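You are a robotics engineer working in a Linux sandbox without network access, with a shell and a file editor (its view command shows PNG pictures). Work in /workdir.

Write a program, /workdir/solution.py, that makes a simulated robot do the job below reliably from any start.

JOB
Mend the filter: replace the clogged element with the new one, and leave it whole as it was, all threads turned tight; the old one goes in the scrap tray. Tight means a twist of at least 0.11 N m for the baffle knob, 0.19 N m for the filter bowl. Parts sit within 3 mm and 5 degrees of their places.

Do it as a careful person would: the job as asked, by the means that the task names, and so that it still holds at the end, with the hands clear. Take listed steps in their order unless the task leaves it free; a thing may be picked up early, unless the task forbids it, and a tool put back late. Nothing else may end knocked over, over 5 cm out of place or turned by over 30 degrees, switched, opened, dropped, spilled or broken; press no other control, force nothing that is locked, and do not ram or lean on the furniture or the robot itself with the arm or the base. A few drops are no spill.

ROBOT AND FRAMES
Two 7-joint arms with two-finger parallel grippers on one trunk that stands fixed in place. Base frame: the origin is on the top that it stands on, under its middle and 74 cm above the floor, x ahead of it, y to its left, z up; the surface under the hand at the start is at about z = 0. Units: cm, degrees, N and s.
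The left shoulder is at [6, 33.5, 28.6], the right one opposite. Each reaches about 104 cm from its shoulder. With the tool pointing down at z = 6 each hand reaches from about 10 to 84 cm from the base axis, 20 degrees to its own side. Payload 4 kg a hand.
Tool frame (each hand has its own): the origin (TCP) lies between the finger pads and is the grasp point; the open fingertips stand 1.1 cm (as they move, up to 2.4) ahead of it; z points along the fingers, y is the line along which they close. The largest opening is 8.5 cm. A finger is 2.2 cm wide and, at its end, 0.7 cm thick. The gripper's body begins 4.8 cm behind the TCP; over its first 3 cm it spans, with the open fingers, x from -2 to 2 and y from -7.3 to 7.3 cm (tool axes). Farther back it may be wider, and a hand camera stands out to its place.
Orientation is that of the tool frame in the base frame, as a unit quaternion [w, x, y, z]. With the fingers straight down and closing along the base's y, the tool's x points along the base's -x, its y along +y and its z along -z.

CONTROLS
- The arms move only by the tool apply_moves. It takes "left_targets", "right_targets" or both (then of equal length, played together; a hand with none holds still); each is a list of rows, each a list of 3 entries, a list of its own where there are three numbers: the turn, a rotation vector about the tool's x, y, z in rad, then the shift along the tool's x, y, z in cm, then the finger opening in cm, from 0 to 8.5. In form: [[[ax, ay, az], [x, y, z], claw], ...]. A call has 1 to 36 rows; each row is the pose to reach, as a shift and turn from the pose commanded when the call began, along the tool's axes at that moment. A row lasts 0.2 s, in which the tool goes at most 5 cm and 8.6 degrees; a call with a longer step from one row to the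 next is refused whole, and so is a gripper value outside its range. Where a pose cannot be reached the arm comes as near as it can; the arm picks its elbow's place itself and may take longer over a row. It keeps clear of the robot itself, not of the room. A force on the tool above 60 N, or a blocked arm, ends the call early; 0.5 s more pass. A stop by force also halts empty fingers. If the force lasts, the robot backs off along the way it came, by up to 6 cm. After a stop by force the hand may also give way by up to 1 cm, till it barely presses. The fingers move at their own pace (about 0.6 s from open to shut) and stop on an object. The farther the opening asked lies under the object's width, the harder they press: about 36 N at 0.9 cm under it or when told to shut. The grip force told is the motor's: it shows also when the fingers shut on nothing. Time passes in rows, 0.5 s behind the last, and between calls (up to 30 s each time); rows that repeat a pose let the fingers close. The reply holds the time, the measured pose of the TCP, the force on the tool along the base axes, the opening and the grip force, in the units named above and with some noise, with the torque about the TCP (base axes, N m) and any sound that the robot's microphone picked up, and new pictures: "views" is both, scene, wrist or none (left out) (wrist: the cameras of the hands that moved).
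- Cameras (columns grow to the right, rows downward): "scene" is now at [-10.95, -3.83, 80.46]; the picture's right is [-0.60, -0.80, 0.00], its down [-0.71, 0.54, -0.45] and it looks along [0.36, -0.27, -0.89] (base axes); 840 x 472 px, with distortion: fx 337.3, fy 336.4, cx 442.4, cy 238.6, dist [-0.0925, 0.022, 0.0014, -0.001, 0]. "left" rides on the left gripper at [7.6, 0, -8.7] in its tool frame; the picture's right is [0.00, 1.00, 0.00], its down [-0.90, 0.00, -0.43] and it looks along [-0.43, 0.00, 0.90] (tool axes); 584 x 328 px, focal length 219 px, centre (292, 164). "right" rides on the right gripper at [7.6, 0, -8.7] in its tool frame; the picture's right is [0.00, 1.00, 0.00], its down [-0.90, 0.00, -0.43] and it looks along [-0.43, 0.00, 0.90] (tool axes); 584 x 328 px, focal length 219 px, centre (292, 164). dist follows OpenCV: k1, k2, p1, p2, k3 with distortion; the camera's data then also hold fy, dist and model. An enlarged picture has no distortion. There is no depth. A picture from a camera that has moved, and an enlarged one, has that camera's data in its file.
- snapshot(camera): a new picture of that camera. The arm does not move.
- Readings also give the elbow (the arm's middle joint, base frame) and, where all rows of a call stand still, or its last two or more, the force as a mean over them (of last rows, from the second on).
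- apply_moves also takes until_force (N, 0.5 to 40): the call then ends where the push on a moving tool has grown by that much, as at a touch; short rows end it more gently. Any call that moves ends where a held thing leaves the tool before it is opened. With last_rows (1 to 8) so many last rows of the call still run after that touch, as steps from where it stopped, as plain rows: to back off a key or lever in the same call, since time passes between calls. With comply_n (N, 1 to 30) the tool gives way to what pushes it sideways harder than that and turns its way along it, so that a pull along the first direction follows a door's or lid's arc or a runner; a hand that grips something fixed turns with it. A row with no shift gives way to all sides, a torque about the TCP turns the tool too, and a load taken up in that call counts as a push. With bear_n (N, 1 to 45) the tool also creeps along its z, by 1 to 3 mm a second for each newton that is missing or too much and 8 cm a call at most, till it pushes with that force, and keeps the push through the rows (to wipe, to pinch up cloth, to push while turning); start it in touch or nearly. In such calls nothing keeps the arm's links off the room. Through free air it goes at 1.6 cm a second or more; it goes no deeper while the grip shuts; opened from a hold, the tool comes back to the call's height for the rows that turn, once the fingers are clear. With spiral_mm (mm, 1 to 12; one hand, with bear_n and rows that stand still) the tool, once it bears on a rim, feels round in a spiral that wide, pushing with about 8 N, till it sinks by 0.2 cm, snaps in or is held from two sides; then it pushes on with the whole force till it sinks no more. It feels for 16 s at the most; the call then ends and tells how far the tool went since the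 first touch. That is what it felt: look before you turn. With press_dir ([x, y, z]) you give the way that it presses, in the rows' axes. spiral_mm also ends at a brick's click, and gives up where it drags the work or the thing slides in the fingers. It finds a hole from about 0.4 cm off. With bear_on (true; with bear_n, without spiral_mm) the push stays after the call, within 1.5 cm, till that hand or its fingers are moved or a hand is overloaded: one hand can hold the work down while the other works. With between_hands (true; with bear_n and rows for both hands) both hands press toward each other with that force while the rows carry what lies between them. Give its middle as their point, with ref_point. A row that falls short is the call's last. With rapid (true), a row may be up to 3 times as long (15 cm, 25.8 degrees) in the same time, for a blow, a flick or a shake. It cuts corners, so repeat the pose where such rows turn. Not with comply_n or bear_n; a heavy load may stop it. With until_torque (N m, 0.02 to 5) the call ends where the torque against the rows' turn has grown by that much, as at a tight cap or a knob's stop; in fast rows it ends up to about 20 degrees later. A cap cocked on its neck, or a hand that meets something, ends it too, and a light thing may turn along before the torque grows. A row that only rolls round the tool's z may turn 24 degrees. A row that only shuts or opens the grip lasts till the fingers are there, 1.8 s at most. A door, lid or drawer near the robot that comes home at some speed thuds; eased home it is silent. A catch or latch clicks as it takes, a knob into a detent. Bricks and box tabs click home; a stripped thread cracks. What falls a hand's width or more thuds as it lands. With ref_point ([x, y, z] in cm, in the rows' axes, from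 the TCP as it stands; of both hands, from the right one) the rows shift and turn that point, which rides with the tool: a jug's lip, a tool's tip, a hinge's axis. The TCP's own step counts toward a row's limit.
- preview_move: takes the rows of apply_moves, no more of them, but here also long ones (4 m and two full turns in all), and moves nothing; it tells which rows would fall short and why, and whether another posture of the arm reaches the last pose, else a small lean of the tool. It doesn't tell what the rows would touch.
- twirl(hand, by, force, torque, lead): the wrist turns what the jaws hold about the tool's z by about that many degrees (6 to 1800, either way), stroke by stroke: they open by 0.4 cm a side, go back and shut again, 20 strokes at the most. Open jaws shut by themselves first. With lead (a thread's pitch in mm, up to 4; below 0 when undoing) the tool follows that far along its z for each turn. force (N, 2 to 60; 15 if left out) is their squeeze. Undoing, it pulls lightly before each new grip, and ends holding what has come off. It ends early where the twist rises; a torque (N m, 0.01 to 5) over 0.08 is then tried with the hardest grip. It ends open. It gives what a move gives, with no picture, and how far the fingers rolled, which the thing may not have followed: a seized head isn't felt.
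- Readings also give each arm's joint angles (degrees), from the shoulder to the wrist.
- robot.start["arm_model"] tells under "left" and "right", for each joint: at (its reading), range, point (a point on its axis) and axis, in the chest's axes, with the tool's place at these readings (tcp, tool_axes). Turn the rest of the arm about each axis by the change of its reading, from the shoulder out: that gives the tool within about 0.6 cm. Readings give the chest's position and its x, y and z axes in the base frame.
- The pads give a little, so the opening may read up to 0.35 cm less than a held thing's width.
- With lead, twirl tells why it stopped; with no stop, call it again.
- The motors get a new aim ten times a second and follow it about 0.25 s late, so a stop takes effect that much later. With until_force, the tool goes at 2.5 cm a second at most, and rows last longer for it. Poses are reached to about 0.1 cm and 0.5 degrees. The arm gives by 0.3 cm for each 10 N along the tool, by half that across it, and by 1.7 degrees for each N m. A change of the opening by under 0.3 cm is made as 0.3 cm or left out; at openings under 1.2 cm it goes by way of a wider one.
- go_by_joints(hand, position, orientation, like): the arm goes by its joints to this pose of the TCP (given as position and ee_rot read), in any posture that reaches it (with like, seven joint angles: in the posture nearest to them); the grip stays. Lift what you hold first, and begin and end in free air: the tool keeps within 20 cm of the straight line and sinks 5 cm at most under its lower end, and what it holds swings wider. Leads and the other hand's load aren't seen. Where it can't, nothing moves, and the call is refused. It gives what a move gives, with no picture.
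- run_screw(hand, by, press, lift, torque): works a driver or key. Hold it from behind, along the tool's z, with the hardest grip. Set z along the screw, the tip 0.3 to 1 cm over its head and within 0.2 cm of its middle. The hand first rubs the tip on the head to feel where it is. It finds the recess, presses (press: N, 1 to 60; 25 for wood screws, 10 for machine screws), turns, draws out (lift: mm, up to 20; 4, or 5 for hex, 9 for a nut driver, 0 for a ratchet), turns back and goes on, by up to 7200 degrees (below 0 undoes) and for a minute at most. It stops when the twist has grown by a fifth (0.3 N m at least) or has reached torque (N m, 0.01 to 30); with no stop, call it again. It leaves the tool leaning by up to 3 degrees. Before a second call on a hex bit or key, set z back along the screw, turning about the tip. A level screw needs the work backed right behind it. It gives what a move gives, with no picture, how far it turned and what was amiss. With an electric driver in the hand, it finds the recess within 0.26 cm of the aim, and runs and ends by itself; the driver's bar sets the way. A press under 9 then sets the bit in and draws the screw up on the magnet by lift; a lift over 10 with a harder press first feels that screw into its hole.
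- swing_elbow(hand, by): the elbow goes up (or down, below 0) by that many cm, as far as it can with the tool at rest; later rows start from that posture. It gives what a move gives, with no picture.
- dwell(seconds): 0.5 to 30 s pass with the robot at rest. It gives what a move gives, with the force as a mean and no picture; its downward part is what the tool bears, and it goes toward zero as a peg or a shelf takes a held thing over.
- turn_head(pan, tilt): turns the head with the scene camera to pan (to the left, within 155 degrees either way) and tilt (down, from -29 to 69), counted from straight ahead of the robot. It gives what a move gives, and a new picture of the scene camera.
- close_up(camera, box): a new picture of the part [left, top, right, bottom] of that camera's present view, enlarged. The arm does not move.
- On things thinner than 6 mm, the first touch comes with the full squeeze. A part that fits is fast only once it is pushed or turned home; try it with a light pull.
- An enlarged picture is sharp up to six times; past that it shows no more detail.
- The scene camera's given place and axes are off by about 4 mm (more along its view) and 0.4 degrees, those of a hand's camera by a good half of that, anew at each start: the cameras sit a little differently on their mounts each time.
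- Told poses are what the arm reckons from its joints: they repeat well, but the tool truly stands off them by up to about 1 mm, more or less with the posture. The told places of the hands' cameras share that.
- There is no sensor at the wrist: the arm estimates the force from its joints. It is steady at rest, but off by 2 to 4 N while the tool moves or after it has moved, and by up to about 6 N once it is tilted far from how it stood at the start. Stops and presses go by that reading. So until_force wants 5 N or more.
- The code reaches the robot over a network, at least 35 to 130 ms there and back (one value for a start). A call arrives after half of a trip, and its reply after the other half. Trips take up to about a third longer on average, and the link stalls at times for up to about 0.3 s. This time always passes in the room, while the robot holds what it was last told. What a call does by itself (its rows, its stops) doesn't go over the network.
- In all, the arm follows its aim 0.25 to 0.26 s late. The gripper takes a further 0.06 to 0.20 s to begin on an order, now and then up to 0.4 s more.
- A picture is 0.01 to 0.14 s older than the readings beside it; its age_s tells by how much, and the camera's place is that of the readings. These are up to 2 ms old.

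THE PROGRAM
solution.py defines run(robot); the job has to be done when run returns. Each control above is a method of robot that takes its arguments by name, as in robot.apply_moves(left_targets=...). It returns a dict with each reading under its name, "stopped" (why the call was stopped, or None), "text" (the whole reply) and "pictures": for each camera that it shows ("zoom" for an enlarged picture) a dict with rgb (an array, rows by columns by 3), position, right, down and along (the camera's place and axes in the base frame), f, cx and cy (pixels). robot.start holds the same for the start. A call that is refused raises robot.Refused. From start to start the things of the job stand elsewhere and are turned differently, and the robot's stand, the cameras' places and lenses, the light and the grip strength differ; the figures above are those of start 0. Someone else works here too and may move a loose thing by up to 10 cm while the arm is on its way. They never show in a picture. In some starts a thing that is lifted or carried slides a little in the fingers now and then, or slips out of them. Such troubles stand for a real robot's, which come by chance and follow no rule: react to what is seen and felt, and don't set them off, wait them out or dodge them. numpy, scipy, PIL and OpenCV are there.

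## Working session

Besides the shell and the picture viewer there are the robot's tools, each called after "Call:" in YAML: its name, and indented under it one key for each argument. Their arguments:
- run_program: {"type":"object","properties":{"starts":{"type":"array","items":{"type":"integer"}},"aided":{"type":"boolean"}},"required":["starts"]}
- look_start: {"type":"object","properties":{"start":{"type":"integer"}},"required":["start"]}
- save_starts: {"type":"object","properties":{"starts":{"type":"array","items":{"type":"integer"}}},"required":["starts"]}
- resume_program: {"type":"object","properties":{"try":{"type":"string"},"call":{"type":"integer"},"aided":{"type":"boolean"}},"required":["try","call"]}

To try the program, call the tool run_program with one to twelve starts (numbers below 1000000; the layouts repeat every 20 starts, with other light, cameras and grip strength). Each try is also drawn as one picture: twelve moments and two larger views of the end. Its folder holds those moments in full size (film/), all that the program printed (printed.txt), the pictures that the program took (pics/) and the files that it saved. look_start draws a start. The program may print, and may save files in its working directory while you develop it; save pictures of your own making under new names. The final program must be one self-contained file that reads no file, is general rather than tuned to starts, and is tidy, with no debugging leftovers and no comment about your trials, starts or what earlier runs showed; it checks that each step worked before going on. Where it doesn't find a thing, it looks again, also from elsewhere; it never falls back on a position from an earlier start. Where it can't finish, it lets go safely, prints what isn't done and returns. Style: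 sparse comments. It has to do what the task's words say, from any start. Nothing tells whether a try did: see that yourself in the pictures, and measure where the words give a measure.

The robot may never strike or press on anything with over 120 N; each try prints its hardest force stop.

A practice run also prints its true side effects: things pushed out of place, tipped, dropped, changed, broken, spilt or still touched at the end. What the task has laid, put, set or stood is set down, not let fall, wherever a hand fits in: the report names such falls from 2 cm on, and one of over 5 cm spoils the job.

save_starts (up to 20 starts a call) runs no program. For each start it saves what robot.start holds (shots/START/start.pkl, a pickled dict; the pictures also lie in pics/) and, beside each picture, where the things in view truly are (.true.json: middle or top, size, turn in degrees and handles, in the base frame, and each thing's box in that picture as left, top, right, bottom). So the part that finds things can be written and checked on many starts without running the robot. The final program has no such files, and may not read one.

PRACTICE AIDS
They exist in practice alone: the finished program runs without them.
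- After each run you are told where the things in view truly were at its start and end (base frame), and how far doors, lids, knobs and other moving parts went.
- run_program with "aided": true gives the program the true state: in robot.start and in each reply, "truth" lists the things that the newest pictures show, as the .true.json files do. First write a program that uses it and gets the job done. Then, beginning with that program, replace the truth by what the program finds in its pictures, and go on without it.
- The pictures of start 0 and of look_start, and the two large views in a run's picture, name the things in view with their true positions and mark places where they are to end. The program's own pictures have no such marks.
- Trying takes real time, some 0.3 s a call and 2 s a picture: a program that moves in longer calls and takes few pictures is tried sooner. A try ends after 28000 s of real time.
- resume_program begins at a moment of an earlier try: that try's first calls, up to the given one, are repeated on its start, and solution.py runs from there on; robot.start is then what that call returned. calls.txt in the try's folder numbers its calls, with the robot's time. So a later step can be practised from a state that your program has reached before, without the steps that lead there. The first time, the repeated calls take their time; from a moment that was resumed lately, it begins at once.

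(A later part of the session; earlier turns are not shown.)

```bash
cd /workdir && cat build.sh && wc -l src/*.py dev/*.py && cat src/vis.py
```

```text
#!/bin/bash
# build.sh [dev]
cd /workdir
cat src/vis.py src/ctl.py > solution.py
[ "$1" = dev ] && cat dev/logger.py $2 >> solution.py
python3 -m pyflakes solution.py 2>/dev/null | head; python3 -c "import ast;ast.parse(open('solution.py').read())"; wc -l solution.py
   910 src/ctl.py
   412 src/vis.py
   765 dev/ctl_v2.py
   825 dev/ctl_v3.py
   854 dev/ctl_v4.py
    25 dev/drop.py
    23 dev/drop2.py
    19 dev/e1.py
     7 dev/e2.py
    19 dev/e3.py
    27 dev/e4.py
    29 dev/e5.py
   126 dev/e6.py
    49 dev/e6f.py
    56 dev/e7.py
    20 dev/e8.py
    19 dev/e9.py
     3 dev/ed.py
    16 dev/ins.py
    13 dev/lg.py
    52 dev/lib0.py
    75 dev/lib1.py
    67 dev/logger.py
    85 dev/mock.py
    12 dev/pk.py
    10 dev/sheet.py
    14 dev/tz.py
   307 dev/vis_v1.py
   364 dev/vis_v2.py
   395 dev/vis_v3.py
   404 dev/vis_v4.py
  6002 total
"""Replace the clogged element of a compressed-air filter. Units: cm, degrees, N, N m."""
from collections import defaultdict
from dataclasses import dataclass
from itertools import product
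from typing import NamedTuple

import cv2
import numpy as np
from scipy import ndimage
from scipy.spatial.distance import cdist
from scipy.spatial.transform import Rotation

X, Y, UP = np.eye(3)


@dataclass(frozen=True)
class Part:
    """A solid of revolution. Circles are (radius, height above its foot)."""
    name: str
    colour: str
    hull: tuple
    edges: tuple        # circles with their kind: rim of a top or foot, hole in one, line on the wall
    width: float        # where the fingers hold it
    squeeze: float      # opening asked
    grip_height: float  # of the TCP above its foot
    seat: float         # height of its foot in the whole filter
    play: float = 0.0   # how far above its seat it rests before it is fastened
    pitch: float = 0.0
    tight: float = 0.0
    rests: tuple = (0, 90)  # tilts at which it can rest on the table
    steady: float = 16.0    # tilt from which it falls back on its foot
    reversible: bool = False

    @property
    def radius(self):
        return max(r for r, _ in self.hull)

    @property
    def height(self):
        return max(z for _, z in self.hull)

    @property
    def top(self):
        return max(z for _, z, _ in self.edges)

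    @property
    def waist(self):
        return np.mean([z for r, z in self.hull if r == self.radius])


GUARD = Part('guard', 'dark', ((2.85, 0.0), (2.85, 8.3)),
             ((2.7, 8.4, 'top'), (0.99, 8.4, 'top hole'), (2.85, 8.1, 'wall'), (2.85, 0.0, 'foot'),
              (2.55, 0.0, 'foot hole')),
             width=5.7, squeeze=4.6, grip_height=5.7, seat=4.6, play=0.2, rests=(0, 90, 180))
BOWL = Part('bowl', 'clear', ((2.45, 0.0), (2.45, 7.6)),
            ((2.3, 7.68, 'top'), (0.27, 9.17, 'top hole'), (2.45, 7.3, 'wall'), (2.45, 0.0, 'foot')),
            width=4.9, squeeze=3.8, grip_height=5.7, seat=4.6, play=0.4, pitch=0.2, tight=0.19)
KNOB = Part('knob', 'orange', ((1.7, 0.0), (1.7, 0.35), (1.3, 1.6)),
            ((1.7, 0.0, 'foot'), (1.7, 0.35, 'wall'), (1.24, 1.48, 'top star'), (0.32, 1.58, 'top hole'),
             (0.32, 0.0, 'foot hole')),
            width=2.6, squeeze=1.6, grip_height=2.85, seat=9.6, play=0.6, pitch=0.1, tight=0.11,
            rests=(0, 108, 180), steady=48)
OLD, NEW = (Part(name, colour, ((1.4, 0.0), (1.4, 3.6)),
                 ((1.4, 3.6, 'top'), (0.35, 3.6, 'top hole'), (1.4, 0.0, 'foot'), (0.35, 0.0, 'foot hole')),
                 width=2.8, squeeze=2.5, grip_height=3.8, seat=6.0, steady=22, reversible=True)
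            for name, colour in (('clogged element', 'brown'), ('new element', 'white')))
STUD_TOP = 10.7
FILTER_BASE = (15.0, 7.5, 0.5), (14.0, 2.6, 3.8), (6.4, 6.4, 4.6)  # boxes: plate, ports, head
TRAY_SIZE = np.array([12.0, 9.0, 2.8])
TRAY_FLOOR = 0.4
TIPS = 2.4  # how far the fingertips reach past the TCP
HOVER = 4.4  # TCP height above a part that is looked at
WORK_YAW = -150.0
LEANS = -40, 60  # within which the hand and its camera stay off the table


class Retry(Exception):
    """A step went wrong; a new look and another try may mend it."""


class Unfinished(Exception):
    """The job cannot be taken further."""


def unit(v):
    return v / (np.linalg.norm(v, axis=-1, keepdims=True) + 1e-9)


def dot(a, b):
    return (a * b).sum(-1, keepdims=True)


def ramp(value, low, high):
    return np.clip((value - low) / (high - low), 0, 1)


def grid(*axes):
    return np.stack(np.meshgrid(*axes, indexing='ij'), -1).reshape(-1, len(axes))


def on_level(xy, z):
    return np.c_[xy, np.full(len(xy), z)]


def apart(a, b):
    """Distance as seen from above."""
    return np.linalg.norm(np.asarray(a)[..., :2] - np.asarray(b)[..., :2], axis=-1)


def outside(xy, middle, heading, size):
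    """How far these points lie outside a rectangle."""
    local = (xy - middle) @ [1, 1j] / np.exp(1j * np.radians(heading))
    return np.maximum(np.abs(local.real) - size[0] / 2, np.abs(local.imag) - size[1] / 2)


class View:
    """An undistorted picture. Its colours are log ratios to the colour of the table."""

    def __init__(self, picture, shift=0.0, table=None):
        self.eye = np.array(picture['position'], float) + shift
        self.axes = np.array([picture['right'], picture['down'], picture['along']], float)
        self.f = picture['f']
        self.centre = np.array([picture['cx'], picture['cy']]) - 0.5
        log = np.log(cv2.GaussianBlur(np.asarray(picture['rgb'], np.float32), (0, 0), 0.8) + 6)
        self.colours = np.dstack([log[..., 0] - log[..., 1], log[..., 1] - log[..., 2], log.mean(2)])
        if table is None:
            table = np.nanmedian(self.sample(self.colours, grid(np.arange(10, 38), np.arange(-24, 25), [0]), np.nan), 0)
        self.table = np.asarray(table, np.float32)
        self.colours -= self.table
        self.scale = 1.0  # pixels per cm at the thing looked at
        self.masks, self.tensors = {}, {}

    def project(self, points):
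        local = (points - self.eye) @ self.axes.T
        return self.centre + self.f * local[..., :2] / np.maximum(local[..., 2:], 0.5)

    def at(self, image, pixels, outside=0.0):
        flat = pixels.reshape(-1, 2).astype(np.float32)
        padded = np.pad(flat, ((0, -len(flat) % 1024), (0, 0))).reshape(-1, 1024, 2)
        values = cv2.remap(image, padded, None, cv2.INTER_LINEAR, borderValue=(outside,) * 4)
        return values.reshape(-1, *image.shape[2:])[:len(flat)].reshape(pixels.shape[:-1] + image.shape[2:])

    def sample(self, image, points, outside=0.0):
        return self.at(image, self.project(points), outside)

    def mask(self, colour):
        """0 to 1 for each pixel: how well it has this colour."""
        if not self.masks:
            self.masks = {name: mask.astype(np.float32) for name, mask in self.classify().items()}
        return self.masks[colour]

    def classify(self):
        red, yellow, light = np.moveaxis(cv2.GaussianBlur(self.colours, (0, 0), 0.8), 2, 0)
        cool = -(red + yellow)
        blue = ramp(cool, 0.65, 0.9)
        grey = ramp(cool, 0.12, 0.24) * (1 - blue)
        table = ramp(np.hypot(red, 0.8 * yellow), 0.16, 0.09) * ramp(light, 0.8, 0.6) * ramp(light, -1.3, -0.9)
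        return {
            'table': table,
            'blue': blue,
            'red': ramp(red, 0.18, 0.3) * ramp(yellow, 0.25, 0.1),
            'orange': ramp(yellow + 0.3 * np.clip(light, 0, 0.6), 0.25, 0.45),
            'white': grey * ramp(light, -0.5, 0.4),
            'dark': grey * ramp(light, 0.65, 0.35),
            'clear': ramp(cool, 0.06, 0.18) * (1 - blue) * ramp(light, -0.7, -0.3) * (0.6 + 0.4 * ramp(light, 1.2, 0.8)),
            'brown': ramp(-cool, 0.05, 0.11) * ramp(red + 0.15 * light, 0.34, 0.24) * ramp(yellow, 0.32, 0.22),
        }

    def tensor(self, blur):
        if blur not in self.tensors:
            smooth = cv2.GaussianBlur(self.colours, (0, 0), blur) * np.float32([2.5, 2.0, 1.0])
            gx, gy = (cv2.Sobel(smooth, cv2.CV_32F, a, 1 - a) * (blur + 1) / 3.2 for a in (1, 0))
            self.tensors[blur] = np.dstack([(gx * gx - gy * gy).sum(2), 2 * (gx * gy).sum(2)])
        return self.tensors[blur]

    def edge_strength(self, points, tangents, blur):
        """0 to 1: how clearly the picture has an edge at these points, along these tangents."""
        pixels = self.project(points)
        t = unit(self.project(points + 0.05 * tangents) - pixels)
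        j = self.at(self.tensor(max(0.8, round(2 * blur * self.scale) / 2)), pixels)
        across = j[..., 0] * (t[..., 1] ** 2 - t[..., 0] ** 2) - 2 * j[..., 1] * t[..., 0] * t[..., 1]
        step = np.sqrt(np.maximum(across, 0))
        return step / (step + 0.3)


@dataclass
class Pose:
    """Where a part's foot is and where its axis points, with the score of the fit that told it."""
    foot: np.ndarray
    axis: np.ndarray
    score: float = 0.0

    def point(self, height):
        return self.foot + height * self.axis

    @property
    def tilt(self):
        return np.degrees(np.arccos(np.clip(self.axis[2], -1, 1)))

    @property
    def lying(self):
        return 10 < self.tilt < 170

    @property
    def heading(self):
        return np.degrees(np.arctan2(self.axis[1], self.axis[0]))


class Tray(NamedTuple):
    middle: np.ndarray
    heading: float
    score: float

    @property
    def spot(self):
        return np.r_[self.middle, TRAY_FLOOR]

    def outside(self, xy):
        return outside(xy, self.middle, self.heading, TRAY_SIZE)


def outline(part, pose, margin=0.0):
    """Points on a cylinder round the part."""
    angles = np.linspace(0, 2 * np.pi, 12, endpoint=False)
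    ring = (part.radius + margin) * np.c_[np.cos(angles), np.sin(angles)] @ np.linalg.svd(pose.axis[None])[2][1:]
    return np.concatenate([pose.point(z) + ring for z in np.linspace(0, part.top, 5)])


def facing(view, feet, axes):
    """For each pose: the radial direction toward the camera, the one across it, the camera's range and height."""
    sight = view.eye - feet
    height = dot(sight, axes)
    radial = sight - height * axes + 1e-4
    toward = unit(radial)
    return toward[:, None], np.cross(axes, toward)[:, None], dot(radial, toward), height


def contour_score(view, part, feet, axes, blur, sides=True):
    """How well the picture's edges follow the part's visible circles and flanks, for each pose."""
    toward, across, distance, height = facing(view, feet, axes)
    feet, axes = feet[:, None], axes[:, None]
    total = weights = 0
    for r, z, kind in part.edges:
        angles = np.linspace(0, 2 * np.pi, 32 if r > 1.1 else 16, endpoint=False)[:, None]
        cos, sin = np.cos(angles), np.sin(angles)
        near = distance * cos[:, 0] > r
        face = height > z if kind.startswith('top') else height < z
        shown = near if kind == 'wall' else face & (angles[:, 0] >= 0) if kind.endswith('hole') else near | face
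        if shown.any():
            points = feet + z * axes + r * (cos * toward + sin * across)
            soft = max(blur, 0.08) if 'star' in kind else blur
            total += (shown * view.edge_strength(points, cos * across - sin * toward, soft)).sum(1)
            weights += shown.sum(1)
    if sides and part.height > part.radius:
        r, top = part.radius, part.height
        cos = np.minimum(r / distance, 1)[:, None]
        for side in (-1, 1):
            points = feet + np.linspace(0.1, 0.9, 8)[:, None] * top * axes
            points = points + r * (cos * toward + side * np.sqrt(1 - cos ** 2) * across)
            total += view.edge_strength(points, axes, blur).sum(1)
            weights += 8
    return total / weights


def silhouette(view, part, feet, axes, margin):
    """Points round the outline of the part, grown by the margin, for each pose."""
    toward, across, _, height = facing(view, feet, axes)
    arc = np.radians(np.linspace(-75, 75, 7))
    angles = np.r_[arc, np.full(4, np.pi / 2), arc + np.pi, np.full(4, -np.pi / 2)][:, None]
    share = np.r_[np.zeros(7), np.linspace(0.1, 0.9, 4), np.ones(7), np.linspace(0.1, 0.9, 4)]
    share = np.where(height > part.height / 2, share, 1 - share)[..., None]
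    r = part.hull[0][0] + share * (part.hull[-1][0] - part.hull[0][0]) + margin
    z = share * (part.height + 2 * margin) - margin
    return feet[:, None] + z * axes[:, None] + r * (np.cos(angles) * toward + np.sin(angles) * across)


def fill_score(view, part, feet, axes):
    """The share of the part's outline that has its colour."""
    rim = silhouette(view, part, feet, axes, -0.25)
    middle = (feet + axes * part.height / 2)[:, None]
    return view.sample(view.mask(part.colour), np.concatenate([rim, (rim + middle) / 2], 1)).mean(1)


def patch_score(view, part, feet, axes):
    """High where the part's outline is filled with its colour and has a bare floor round it."""
    around = view.project(silhouette(view, part, feet, axes, 0.5))
    colour, *floors = (view.at(view.mask(name), around, 0.5) for name in (part.colour, 'table', 'red', 'blue'))
    return fill_score(view, part, feet, axes) - (0.6 * colour + 0.4 * (1 - np.max(floors, 0))).mean(1)


def shows(view, part, pose):
    return pose.score > 0.38 and fill_score(view, part, pose.foot[None], pose.axis[None])[0] > 0.35


def resting(part, spot, tilt, heading=0.0):
    """The pose of a part that rests with its middle over a spot of the floor, or over each of many."""
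    tilt, heading = np.radians([tilt, heading])
    sideways = np.sin(tilt) * np.array([np.cos(heading), np.sin(heading), 0])
    rise = max(r * np.sin(tilt) - h * np.cos(tilt) for r, h in part.hull)
    return Pose(spot + rise * UP - sideways * part.height / 2, sideways + np.cos(tilt) * UP)


def narrow(score, start, spans, steps, blurs=(0.1, 0.06, 0.035, 0.035), leads=4):
    """Grid search that follows up its best leads, finer and on a sharper picture in each round."""
    def search(middle, spans, steps, blur):
        trials = middle + grid(*[np.arange(-round(s / d), round(s / d) + 1) * d for s, d in zip(spans, steps)])
        return trials, np.concatenate([score(chunk, blur) for chunk in np.array_split(trials, 1 + len(trials) // 2000)])
    steps = np.array(steps, float)
    coarse, values = search(np.array(start, float), spans, steps, blurs[0])
    results = []
    for _ in range(leads):
        best = coarse[values.argmax()]
        values[(np.abs(coarse - best) < 2.5 * steps).all(1)] = -np.inf
        for k, blur in enumerate(blurs[1:], 1):
            trials, scores = search(best, 2 * steps / 2 ** k, steps / 2 ** k, blur)
            best = trials[scores.argmax()]
        results.append((best, scores.max()))
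    return max(results, key=lambda result: result[1])


def find_patches(view, part, spots, tilts, count=3):
    """The likeliest poses of a loose part on these spots of the floor."""
    found = []
    for tilt in tilts:
        lying = 0 < tilt < 180
        middles = spots + resting(part, np.zeros(3), tilt).point(part.height / 2)
        near = spots[view.sample(view.mask(part.colour), middles) > 0.3]
        if not len(near):
            continue
        for heading in range(0, 180, 20) if lying else [0]:
            poses = resting(part, near, tilt, heading)
            scores = patch_score(view, part, poses.foot, np.broadcast_to(poses.axis, near.shape)) - 0.04 * lying
            found += [Pose(poses.foot[i], poses.axis, scores[i]) for i in np.flatnonzero(scores > 0.25)]
    found.sort(key=lambda pose: -pose.score)
    distinct = []
    for pose in found:
        if all(np.linalg.norm(pose.point(part.height / 2) - other.point(part.height / 2)) > 4 for other in distinct):
            distinct.append(pose)
            if len(distinct) == count:
                break
    return distinct


def fit(view, part, pose, slides, turns=(), sides=True):
    """Fit the part's contours by sliding it and turning it about its top.

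    Each freedom is (direction, span, step, cost of a unit of change).
    """
    directions, spans, steps, costs = map(np.array, zip(*slides, *turns))
    n = len(slides)

    def poses(q):
        axes = Rotation.from_rotvec(q[:, n:] @ directions[n:], degrees=True).apply(pose.axis)
        return pose.point(part.height) + q[:, :n] @ directions[:n] - part.height * axes, axes

    def score(q, blur):
        return contour_score(view, part, *poses(q), blur, sides) - np.abs(q) @ costs
    view.scale = view.f / np.linalg.norm(pose.point(part.height) - view.eye)
    best, value = narrow(score, np.zeros(len(spans)), spans, steps)
    feet, axes = poses(best[None])
    return Pose(feet[0], axes[0], value)


def fit_resting(view, part, guess, floor):
    """The pose near the guess, standing or fallen, that best fits the picture; None if none does."""
    near = on_level(guess.point(part.height / 2)[:2] + grid(*[np.arange(-3, 3.1, 0.3)] * 2), floor)
    starts = [guess] + [rough for tilt in part.rests for rough in find_patches(view, part, near, [tilt], 1)]
    poses = []
    for start in starts:
        if start.lying:
            spot = np.r_[start.point(part.height / 2)[:2], floor]
            for turn in range(0, 360, 180 if part.height > part.radius else 30):
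                turned = resting(part, spot, part.rests[1], start.heading + turn)
                poses.append(fit(view, part, turned, [(X, 1.2, 0.12, 0), (Y, 1.2, 0.12, 0)], [(UP, 15, 3, 0)]))
        else:
            poses.append(fit(view, part, start, [(X, 1.6, 0.08, 0), (Y, 1.6, 0.08, 0)]))

    def merit(pose):
        likely = 0.04 * (pose.tilt < 10) + 0.01 * pose.axis @ guess.axis
        drain = view.sample(view.mask('orange'), pose.point(part.top - 0.8)[None])[0] if part is BOWL else 0
        return pose.score + 0.3 * patch_score(view, part, pose.foot[None], pose.axis[None])[0] + 0.1 * drain + likely
    return max((pose for pose in poses if shows(view, part, pose)), key=merit, default=None)


def find_tray(view, area):
    red = view.mask('red')
    edge = np.array([(x, y) for x in np.linspace(-1, 1, 7) for y in np.linspace(-1, 1, 5) if max(abs(x), abs(y)) == 1])

    def score(q, _):
        turn = np.exp(1j * np.radians(q[:, 2:]))
        values = []
        for margin, z in product((-0.6, 0.6), (0.2, TRAY_SIZE[2])):
            xy = q[:, :1] + 1j * q[:, 1:2] + turn * ((edge * (TRAY_SIZE[:2] / 2 + margin)) @ [1, 1j])
            values.append(view.sample(red, np.stack([xy.real, xy.imag, np.full(xy.shape, z)], -1)))
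        return (values[0] + values[1]).mean(1) / 2 - np.minimum(values[2], values[3]).mean(1)
    near = area[view.sample(red, on_level(area, 1.5)) > 0.5]
    if not len(near):
        return Tray(np.zeros(2), 0.0, 0.0)
    trials = np.concatenate([on_level(near[::2], heading) for heading in range(0, 180, 12)])
    q, value = narrow(score, trials[score(trials, 0).argmax()], (1.5, 1.5, 12), (0.3, 0.3, 3), (0, 0))
    return Tray(q[:2], q[2], value)


def find_filter(view, area):
    """The filter's axis and a score: a dark guard with a brass drain, on a blue head, on the table."""
    def share(colour, r, z):
        angles = np.linspace(0, 2 * np.pi, 16, endpoint=False)
        ring = np.c_[r * np.cos(angles), r * np.sin(angles), np.full(16, z)]
        return view.sample(view.mask(colour), on_level(area, 0)[:, None] + ring).mean(1)
    scores = share('dark', 2.0, GUARD.seat + GUARD.height) * share('table', 10, 0) * ramp(share('blue', 3.2, 3.5), 0, 0.3)
    scores *= 0.5 + share('orange', 0.2, BOWL.seat + 8.8) / 2
    return area[scores.argmax()], scores.max()
```

```bash
cd /workdir && sed -n 1,520p src/ctl.py
```

```text
def attitude(yaw, lean):
    return Rotation.from_euler('ZY', [yaw, 180 + lean], degrees=True).as_matrix()


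def upright_lean(axis):
    """The lean of the tool that stands up a load with this axis in the tool frame."""
    return np.degrees(np.arctan2(axis[0], -axis[2]))


def tip_depth(lean):
    """How far the lower corner of a fingertip lies under the TCP."""
    return TIPS * np.cos(np.radians(lean)) + 1.1 * abs(np.sin(np.radians(lean)))


class Aim(NamedTuple):
    """A pose of the tool and an opening. The yaw is not wrapped; a positive lean raises the hand's camera."""
    x: float
    y: float
    z: float
    yaw: float
    lean: float
    grip: float

    @property
    def point(self):
        return np.array(self[:3])

    @property
    def rotation(self):
        return attitude(self.yaw, self.lean)

    def but(self, **changes):
        return self._replace(**changes)

    def raised(self, height):
        return self.but(z=self.z + height)

    def swung(self, angle, axis):
        """Turned about the upright line through a point."""
        arm = (self.point[:2] - axis) @ [1, 1j] * np.exp(1j * np.radians(angle))
        return self.but(x=axis[0] + arm.real, y=axis[1] + arm.imag, yaw=self.yaw + angle)


class Arm:
    """Moves one hand through aims given in the base frame, and minds what it holds."""

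    def __init__(self, robot, hand):
        self.robot, self.hand = robot, hand
        self.side = 1 if hand == 'left' else -1
        self.shoulder = np.array([6.0, 33.5 * self.side, 28.6])
        self.reading = robot.start
        self.sounds = ''
        self.load = None  # the part carried
        self.hold = None  # its pose in the tool frame
        self.facing = defaultdict(float)  # how far each part has been turned; for the load, less the tool's yaw
        self.sync(8.5)

    def read(self, name):
        return np.array(self.reading[f'{self.hand}_{name}'], float)

    @property
    def position(self):
        return self.read('position')

    @property
    def rotation(self):
        return Rotation.from_quat(np.roll(self.read('ee_rot'), -1)).as_matrix()

    @property
    def gripping(self):
        return self.read('finger_force') > 6

    @property
    def load_pose(self):
        return Pose(self.position + self.rotation @ self.hold.foot, self.rotation @ self.hold.axis)

    def note_load(self, part, pose):
        between_pads = self.rotation * [1, 0, 1]
        if not self.load:
            self.facing[part] -= self.aim.yaw
        self.load = part
        self.hold = Pose((pose.foot - self.position) @ between_pads, unit(pose.axis @ between_pads))
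        if part.reversible and self.hold.axis[2] > 0:
            self.hold = Pose(self.hold.point(part.height), -self.hold.axis)

    def note_empty(self):
        if self.load:
            self.facing[self.load] += self.aim.yaw
        self.load = None

    def middle_yaw(self, point):
        """The yaw that leaves the last joint near the middle of its range."""
        return np.degrees(np.arctan2(point[1] - self.shoulder[1], point[0] - self.shoulder[0])) + 170 * self.side

    def sync(self, grip):
        """Take the measured pose for the commanded one."""
        self.commanded = rotation = self.rotation
        yaw = np.degrees(np.arctan2(-rotation[0, 1], rotation[1, 1]))
        leaned = attitude(yaw, 0).T @ rotation
        rough = self.middle_yaw(self.position) - self.side * self.read('joint angles')[6]
        yaw += 360 * round((rough - yaw) / 360)
        self.aim = Aim(*self.position, yaw, np.degrees(np.arctan2(leaned[0, 2], leaned[2, 2])), grip)

    def path(self, aims, step, turn):
        rows, start = [], self.aim
        for aim in aims:
            change = np.subtract(aim, start)
            only_rolls = not change[[0, 1, 2, 4]].any() and aim.lean == 0
            most_turn = max(turn, 23) if only_rolls else turn
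            count = int(np.ceil(max(np.linalg.norm(change[:3]) / step, np.hypot(*change[3:5]) / most_turn, 1)))
            rows += [Aim(*row[:5], aim.grip) for row in np.linspace(start, aim, count + 1)[1:]]
            start = aim
        return rows

    def targets(self, rows):
        return {f'{self.hand}_targets': [[Rotation.from_matrix(self.commanded.T @ row.rotation).as_rotvec().tolist(),
                                          ((row.point - self.aim.point) @ self.commanded).tolist(),
                                          float(row.grip)] for row in rows]}

    def reaches(self, aims):
        return 'fall short' not in self.robot.preview_move(**self.targets(self.path(aims, 15, 45)))['text']

    def move(self, *aims, step=4.5, **options):
        """Go through the aims. Returns whether the move was stopped."""
        rows = self.path(aims, step, 8)
        while rows:
            batch, rows = rows[:36], rows[36:]
            self.reading = reply = self.robot.apply_moves(**self.targets(batch), views='none', **options)
            self.sounds += ' '.join(line for line in reply['text'].splitlines() if 'heard' in line)
            self.aim, self.commanded = batch[-1], batch[-1].rotation
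            if reply['stopped'] or 'short' in reply['text'] or 'bear_n' in options:
                self.sync(self.aim.grip)
                break
        if self.load and not self.gripping:
            self.note_empty()
            raise Retry('it slipped out of the fingers')
        return bool(self.reading['stopped'])

    def go(self, *aims, **options):
        """A move through free air, which has to arrive. A small miss is made good."""
        goal = aims[-1]
        stopped = self.move(*aims, **options)
        if not stopped and 0.25 < np.linalg.norm(self.position - goal.point) < 2:
            self.sync(goal.grip)
            stopped = self.move(goal, **options)
        if stopped or np.linalg.norm(self.position - goal.point) > 1:
            raise Retry('the hand did not get there')

    def lower(self, goal, force, step, due=-np.inf):
        """Go down to the goal or to a touch, and tell whether there was one.

        A touch above the height where one is due counts only if it repeats.
        """
        touches = []
        while self.move(goal, step=step, until_force=force):
            z = self.position[2]
            if z < due or len(touches) > 3 or any(abs(z - earlier) < 0.25 for earlier in touches):
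                return True
            touches.append(z)
            self.move(goal.but(z=z + 0.5))
        return False

    def follows_pull(self):
        """Whether what is gripped comes along with a light pull."""
        z = self.position[2]
        self.move(self.aim.but(z=z + 0.35))
        return self.position[2] - z > 0.18

    def go_by_joints(self, aim, like):
        quaternion = np.roll(Rotation.from_matrix(aim.rotation).as_quat(), 1)
        self.reading = self.robot.go_by_joints(hand=self.hand, position=aim.point.tolist(),
                                               orientation=quaternion.tolist(), like=like)
        self.sync(self.aim.grip)

    def gaps(self, aim, columns):
        """Sideways and upward gaps from discs that stand for the hand and its load to upright columns."""
        half = aim.grip / 2
        finger = [(-0.65, half + 0.4, TIPS, 0.6), (0.65, half + 0.4, TIPS, 0.6), (0, half + 1.1, -1, 1.3),
                  (0, half / 2 + 3.4, -3.5, 1.9)]
        discs = [(x, side * y, z, r) for x, y, z, r in finger for side in (-1, 1)]
        discs += [(0, 0, -5, 2), (0, 0, -8, 4.2), (0, 0, -16, 4.8), (0, 0, -24, 4.8), (0, 0, -31, 5),
                  (7.6, 0, -7.2, 3), (5, 0, -15, 4.8)]
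        if self.load:
            discs += [(*self.hold.point(z), self.load.radius) for z in np.linspace(0, self.load.top, 3)]
        discs = np.array(discs)
        centres, radii = aim.point + discs[:, :3] @ aim.rotation.T, discs[:, 3:]
        lowest = centres[:, 2:] - radii * abs(np.sin(np.radians(aim.lean)))
        return cdist(centres[:, :2], columns[:, :2]) - radii, lowest - columns[:, 2]

    def room(self, aim, columns):
        return np.maximum(*self.gaps(aim, columns)).min()


def frame(picture, points):
    """The box of a picture that holds these points."""
    local = (points - picture['position']) @ np.transpose([picture[axis] for axis in ('right', 'down', 'along')])
    pixels = [picture['cx'], picture['cy']] + picture['f'] * local[:, :2] / np.maximum(local[:, 2:], 1)
    return np.clip([pixels.min(0), pixels.max(0)], 0, np.shape(picture['rgb'])[1::-1]).astype(int).ravel().tolist()


class Eyes:
    """The head's camera and that of the working hand."""

    def __init__(self, arm):
        self.arm, self.robot = arm, arm.robot
        self.first_picture, self.first_tool = self.robot.start['pictures'][arm.hand], (arm.position, arm.rotation)
        self.shift = np.zeros(3)  # of the hand's camera from its told place, in tool axes
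        self.bench_box = self.scene_table = self.hand_table = None

    def face_bench(self):
        picture = self.robot.turn_head(pan=0, tilt=66)['pictures']['scene']
        self.bench_box = frame(picture, grid([-2, 52], [-38, 38], [0]))

    def scene(self):
        picture = self.robot.close_up(camera='scene', box=self.bench_box)['pictures']['zoom']
        view = View(picture, table=self.scene_table)
        self.scene_table = view.table
        return view

    def wide(self):
        picture = self.robot.snapshot(camera=self.arm.hand)['pictures'][self.arm.hand]
        view = View(picture, self.arm.rotation @ self.shift, self.hand_table)
        self.hand_table = view.table
        return view

    def close(self, points):
        position, rotation = self.first_tool
        box = frame(self.first_picture, position + (points - self.arm.position) @ self.arm.rotation @ rotation.T)
        picture = self.robot.close_up(camera=self.arm.hand, box=box)['pictures']['zoom']
        return View(picture, self.arm.rotation @ self.shift, self.hand_table)


class Bench:
    """What stands on the table, as far as the pictures have shown it."""
    XS, YS = np.arange(-6, 66), np.arange(-48, 49)
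    CELLS = grid(XS, YS)
    AREA = grid(np.arange(0, 54, 0.4), np.arange(-44, 40, 0.4))

    def __init__(self):
        self.bare = np.zeros(len(self.CELLS), bool)  # in the newest pictures
        self.charted = self.bare.copy()  # once seen bare, or under a known thing
        self.axis, self.heading = None, None  # of the filter
        self.stack = {part: part.seat for part in (OLD, KNOB, BOWL, GUARD)}
        self.loose = {}
        self.tray, self.tray_seen = None, False

    @property
    def top(self):
        return max([STUD_TOP] + [foot + part.top for part, foot in self.stack.items()])

    def depth(self, cells):
        """For each cell, how far inside the given ones it lies."""
        return ndimage.distance_transform_edt(cells.reshape(len(self.XS), -1)).ravel()

    def find_plate(self):
        self.heading = min(range(0, 180, 5), key=lambda heading:
                           self.charted[outside(self.CELLS, self.axis, heading, FILTER_BASE[0]) < 0].mean())

    def floor(self, xy, margin=0.0):
        """The height of what a thing at these points rests on: the table, the tray or the filter's base."""
        heights = [box[2] * (outside(xy, self.axis, self.heading, box) < margin) for box in FILTER_BASE]
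        return np.max(heights + ([TRAY_FLOOR * (self.tray.outside(xy) < 0)] if self.tray else []), 0)

    def spot(self, part, pose):
        xy = pose.point(part.height / 2)[:2]
        return np.r_[xy, self.floor(xy)]

    def around(self, part):
        return cdist(self.CELLS, outline(part, self.loose[part])[:, :2]).min(1) < 3

    def in_tray(self, part):
        pose = self.loose.get(part)
        return bool(self.tray and pose and self.tray.outside(pose.point(part.height / 2)[:2]) < -1)

    def chart(self, views):
        self.bare = np.zeros_like(self.bare)
        for view in views:
            table = view.sample(view.mask('table'), on_level(self.CELLS, 0))
            table *= apart(self.CELLS, view.eye) < 1.6 * view.eye[2]
            self.bare |= ndimage.median_filter(table.reshape(len(self.XS), -1), 3).ravel() > 0.5
        self.charted |= self.bare

    def update(self, views):
        """Take in new pictures, the most exact one first, and follow things that have been moved."""
        self.chart(views)
        tray = next((tray for tray in (find_tray(view, self.AREA) for view in views) if tray.score > 0.72), None)
        self.tray, self.tray_seen = tray or self.tray, tray is not None
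        if self.tray_seen:
            self.charted |= tray.outside(self.CELLS) < 2.5
        for part, pose in self.loose.items():
            if self.bare[apart(self.CELLS, pose.point(part.height / 2)).argmin()] and not self.in_tray(part):
                self.loose[part] = next((guess for guess in self.guesses(part, views, pose) if guess.score > 0.5), pose)

    def guesses(self, part, views, known):
        """Likely poses of a loose part, the best first. The filter's base has look-alikes, so it comes last."""
        area = self.AREA[(apart(self.AREA, self.axis) < 33) | (apart(self.AREA, known.foot if known else self.axis) < 12)]
        taken = [np.zeros(2), self.axis] + [pose.foot[:2] for other, pose in self.loose.items() if other is not part]
        area = area[cdist(area, taken).min(1) > 2.5]
        spots, on_base = np.c_[area, self.floor(area)], self.floor(area, 0.3) > TRAY_FLOOR
        found = []
        for view, (chosen, doubt) in product(views, ((~on_base, 0), (on_base & (part.radius < 2), 0.25))):
            for pose in find_patches(view, part, spots[chosen], part.rests[:2]) if chosen.any() else []:
                pose.score -= doubt + (0.015 * min(apart(pose.foot, known.foot), 20) if known else 0)
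                found.append(pose)
        found.sort(key=lambda pose: -pose.score)
        middles = [pose.point(part.height / 2) for pose in found]
        return [pose for k, pose in enumerate(found) if all(apart(middles[k], other) > 3 for other in middles[:k])]

    def columns(self, without=None):
        """Tops of upright columns that the hand has to keep off. What is not known is taken to be tall."""
        unknown = self.depth(~self.charted)
        heights = np.minimum(5 + 2 * unknown, 27) * (unknown > 0)
        heights[(apart(self.CELLS, [0, 0]) < 10) & (heights > 0)] = 3.5
        for cells in [self.floor(self.CELLS, 2.5) > 0] + [self.around(part) for part in self.loose]:
            heights[cells] = 0
        heights = np.maximum(heights, self.floor(self.CELLS, 0.3))
        columns = [np.c_[self.CELLS, heights][heights > TRAY_FLOOR], [[*self.axis, STUD_TOP]]]
        columns += [outline(part, Pose(np.r_[self.axis, foot], UP)) for part, foot in self.stack.items()]
        columns += [outline(part, pose) for part, pose in self.loose.items() if part is not without]
        if self.tray:
            columns.append(on_level(self.AREA[np.abs(self.tray.outside(self.AREA) + 0.2) < 0.2], TRAY_SIZE[2]))
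        return np.concatenate(columns)

    def free_spots(self, shoulder, count):
        """Roomy spots near the filter where the hand can stand upright, the best first."""
        room = np.maximum(self.depth(self.bare), np.minimum(0.7 * self.depth(self.charted), 5))
        for part, pose in self.loose.items():
            room = np.minimum(room, apart(self.CELLS, pose.point(part.height / 2)) - part.radius)
        if self.tray:
            room = np.minimum(room, self.tray.outside(self.CELLS))
        distance = apart(self.CELLS, self.axis)
        free = (room >= 4.5) & (distance > 11) & (self.CELLS[:, 0] > 11)
        free &= (apart(self.CELLS, [0, 0]) > 19) & (apart(self.CELLS, shoulder) > 30)
        merit = np.minimum(room, 8) - 0.15 * distance - 0.2 * np.maximum(distance - 18, 0)
        spots = []
        while free.any() and len(spots) < count:
            spots.append(np.r_[self.CELLS[free][merit[free].argmax()], 0.0])
            free &= apart(self.CELLS, spots[-1]) > 6
        return spots


class Job:
    def __init__(self, robot):
        self.robot = robot
        self.arm = Arm(robot, 'right')
        self.eyes = Eyes(self.arm)
        self.bench = Bench()
        self.stroke = None  # least and greatest yaw for turning a part on the filter
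        self.blocked = []  # aims that the fingers could not get down to

    # Getting about

    def route(self, goal):
        """Up, across and down to the goal, over whatever stands between."""
        start = self.arm.aim
        z = max(start.z, goal.z)
        length = max(apart(start, goal) / 2, np.hypot(start.yaw - goal.yaw, start.lean - goal.lean) / 12)
        if length > 1:
            columns = self.bench.columns()
            for aim in np.linspace(start, goal, 2 + int(length)):
                beside, above = self.arm.gaps(Aim(*aim), columns)
                z = max(z, min(aim[2] + 2 - above[beside < 1.5].min(initial=np.inf), 34))
        return [start.but(z=z), goal.but(z=z), goal]

    def travel(self, goal):
        route, step = self.route(goal), 2 if self.arm.load else 4.5
        if self.arm.room(goal, self.bench.columns()) > 0.5:
            self.arm.go(*route, step=step)
        else:
            self.arm.go(*route[:2], step=step)
            self.reach_down(goal)

    def choose(self, aims, misfit, without=None, sequel=lambda aim: []):
        """Of these low aims the best that can be reached, with the aims that follow it; None if there is none.

        A good one is roomy, has a small misfit and is near the usual yaw.
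        """
        columns = self.bench.columns(without)

        def cost(aim):
            room = min(self.arm.room(each, columns) for each in [aim] + sequel(aim))
            failures = sum(apart(aim, other) < 1.5 and abs((aim.yaw - other.yaw + 90) % 180 - 90) < 20 for other in self.blocked)
            return misfit(aim) / 4 + abs(aim.yaw - WORK_YAW) / 60 - 6 * min(room, 1.8) - 20 * min(room, 0.3) + 20 * failures

        def unfolded(aim):
            return np.linalg.norm(aim.point - 31 * aim.rotation[:, 2] - self.arm.shoulder) > 27
        aims = sorted((aim for aim in aims if unfolded(aim) and abs(aim.yaw - self.arm.middle_yaw(aim)) < 155), key=cost)
        return next((aim for aim in aims[:20] + aims[20:200:3]
                     if self.arm.reaches(self.route(aim.raised(10)) + [aim] + sequel(aim))), None)

    def over_filter(self, z, yaw=WORK_YAW):
        return Aim(*self.bench.axis, z, yaw, 0, self.arm.aim.grip)

    def lookouts(self):
        grip = self.arm.aim.grip
        return ([self.over_filter(30, yaw) for yaw in (-240, -60)]
                + [Aim(x, y, 32, -180, 0, grip) for x, y in ((30, 0), (24, 16), (32, -18))])

    def take_posture(self):
        """Give the arm the posture that leaves its wrist free to roll."""
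        arm = self.arm
        arm.move(arm.aim.but(z=max(arm.aim.z, 30)), arm.aim.but(x=np.clip(arm.aim.x, 25, 38), z=42))
        for place in ((36, -14, 40), (24, -16, 38), (30, -6, 42), (40, -20, 42)):
            try:
                return arm.go_by_joints(Aim(*place, WORK_YAW, 0, arm.aim.grip), like=[10, 10, -30, 90, 8, 80, -20])
            except self.robot.Refused:
                continue
        raise Retry('the arm cannot take its working posture')

    def measure_stroke(self):
        middle = self.arm.middle_yaw(self.bench.axis)
        approach = self.route(self.over_filter(18))

        def limit(way):
            for span in range(160, 20, -20):
                roll = [self.over_filter(z, middle + way * (span + 10)) for z in (18, 10)]
                if self.arm.reaches(approach + roll):
                    return middle + way * span
            return middle + way * 20
        return limit(-1), limit(1)

    def free_wrist(self):
        """Find how far the wrist can roll over the filter. A leaned move may have cramped the posture."""
        self.stroke = self.measure_stroke()
        if np.ptp(self.stroke) < 250:
            self.take_posture()
            self.stroke = self.measure_stroke()

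    # Looking

    def survey(self):
        views = [self.eyes.wide(), self.eyes.scene()]
        self.bench.update(views)
        return views

    def prepare(self):
        left = Arm(self.robot, 'left')
        aside = Aim(36, 42, 41, left.middle_yaw((36, 42)) - min(left.read('joint angles')[6], 140), 0, 8.5)
        left.move(left.aim.but(z=max(left.aim.z, 36)), aside)
        self.take_posture()
        self.eyes.face_bench()
        scene = self.eyes.scene()
        self.bench.chart([scene])
        rough, score = find_filter(scene, self.bench.AREA)
        places = [rough] * bool(score > 0.3) + [(24, -4), (24, 10), (30, -14)]
        for place in places:
            self.arm.go(Aim(*place, 32, -240, 0, 8.5))
            view = self.eyes.wide()
            self.bench.chart([view])
            self.bench.axis, score = find_filter(view, self.bench.AREA)
            if score > 0.3 and self.calibrate():
                break
        else:
            raise Unfinished('the filter cannot be found')
        self.bench.find_plate()
        guesses = self.bench.guesses(NEW, self.survey() + [view, scene], None)
        if guesses:
            self.bench.loose[NEW] = guesses[0]

    def calibrate(self):
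        """Sight the guard from opposite sides. That gives the filter's axis and the hand camera's true place."""
        arm, foot = self.arm, np.r_[self.bench.axis, GUARD.seat]
        matrix, values = [0.05 * np.eye(5)[2:]], [np.zeros(3)]
        for yaw in (-240, -60):
            aim = Aim(*foot[:2], GUARD.seat + GUARD.top + HOVER, yaw, 0, 8.5)
            arm.go(aim.but(z=arm.aim.z, yaw=arm.aim.yaw), aim.but(z=arm.aim.z), aim)
            guess = Pose(foot, UP)
            view = self.eyes.close(outline(GUARD, guess, 1.8))
            ray, across = unit(guess.point(GUARD.top) - view.eye), view.axes[0]
            pose = fit(view, GUARD, guess, [(across, 1.6, 0.08, 0), (np.cross(ray, across), 1.6, 0.08, 0), (ray, 1, 0.25, 0)])
            if not shows(view, GUARD, pose):
                arm.go(aim.but(z=32))
                return False
            trust = np.eye(3) - 0.75 * np.outer(ray, ray)
            matrix.append(trust @ np.c_[-X, -Y, arm.rotation])
            values.append(trust @ (GUARD.seat * UP - pose.foot))
            foot = np.r_[pose.foot[:2], GUARD.seat]
        solution = np.linalg.lstsq(np.concatenate(matrix), np.concatenate(values), rcond=None)[0]
        self.bench.axis, self.eyes.shift = solution[:2], solution[2:]
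        return True

    def height_on_filter(self, part):
        """The height of the part's foot on the filter, or None if it isn't there."""
        self.travel(self.over_filter(max(part.seat + part.top, STUD_TOP - 1) + HOVER).but(grip=part.width + 2.2))
        guess = Pose(np.r_[self.bench.axis, part.seat + 0.7], UP)
        view = self.eyes.close(outline(part, guess, 1.2))
        pose = fit(view, part, guess, [(UP, 1.1, 0.06, 0), (view.axes[0], 0.2, 0.06, 0)])
        return pose.foot[2] if shows(view, part, pose) else None

    def hover_aim(self, part, pose):
        """Just over a part and posed for the grip or, where there is no room for that, higher and off the trunk."""
        spot, grip = self.bench.spot(part, pose), self.grip_aim(part, pose)
        z = spot[2] + part.top + HOVER
        if grip and self.arm.room(grip.but(z=z), self.bench.columns()) > 0.5:
            return grip.but(z=z)
        x, y = unit(spot[:2]) * max(apart(spot, [0, 0]), 16)
        return self.route(Aim(x, y, z + 6, WORK_YAW, 0, part.width + 2.2))[1]

    def locate(self, part):
        """Find a loose part and end hovering over it."""
        known = self.bench.loose.get(part)
        hover = known and self.hover_aim(part, known)
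        for vantage in ([hover.but(z=max(hover.z, z)) for z in (16, 22)] if known else []) + self.lookouts():
            self.travel(vantage)
            guesses = self.bench.guesses(part, self.survey(), known)
            for guess in ([guess for guess in guesses if guess.score > 0.6 * guesses[0].score] + [known] * bool(known))[:3]:
                pose = self.examine(part, guess)
                if pose:
                    return pose
        self.bench.loose.pop(part, None)
        raise Unfinished(f'the {part.name} cannot be found')

    def examine(self, part, guess):
        """Look closely at a place. Returns the part's pose if it is there."""
        known = self.bench.loose.copy()
        for _ in range(3):
            self.bench.loose[part] = guess
            try:
```

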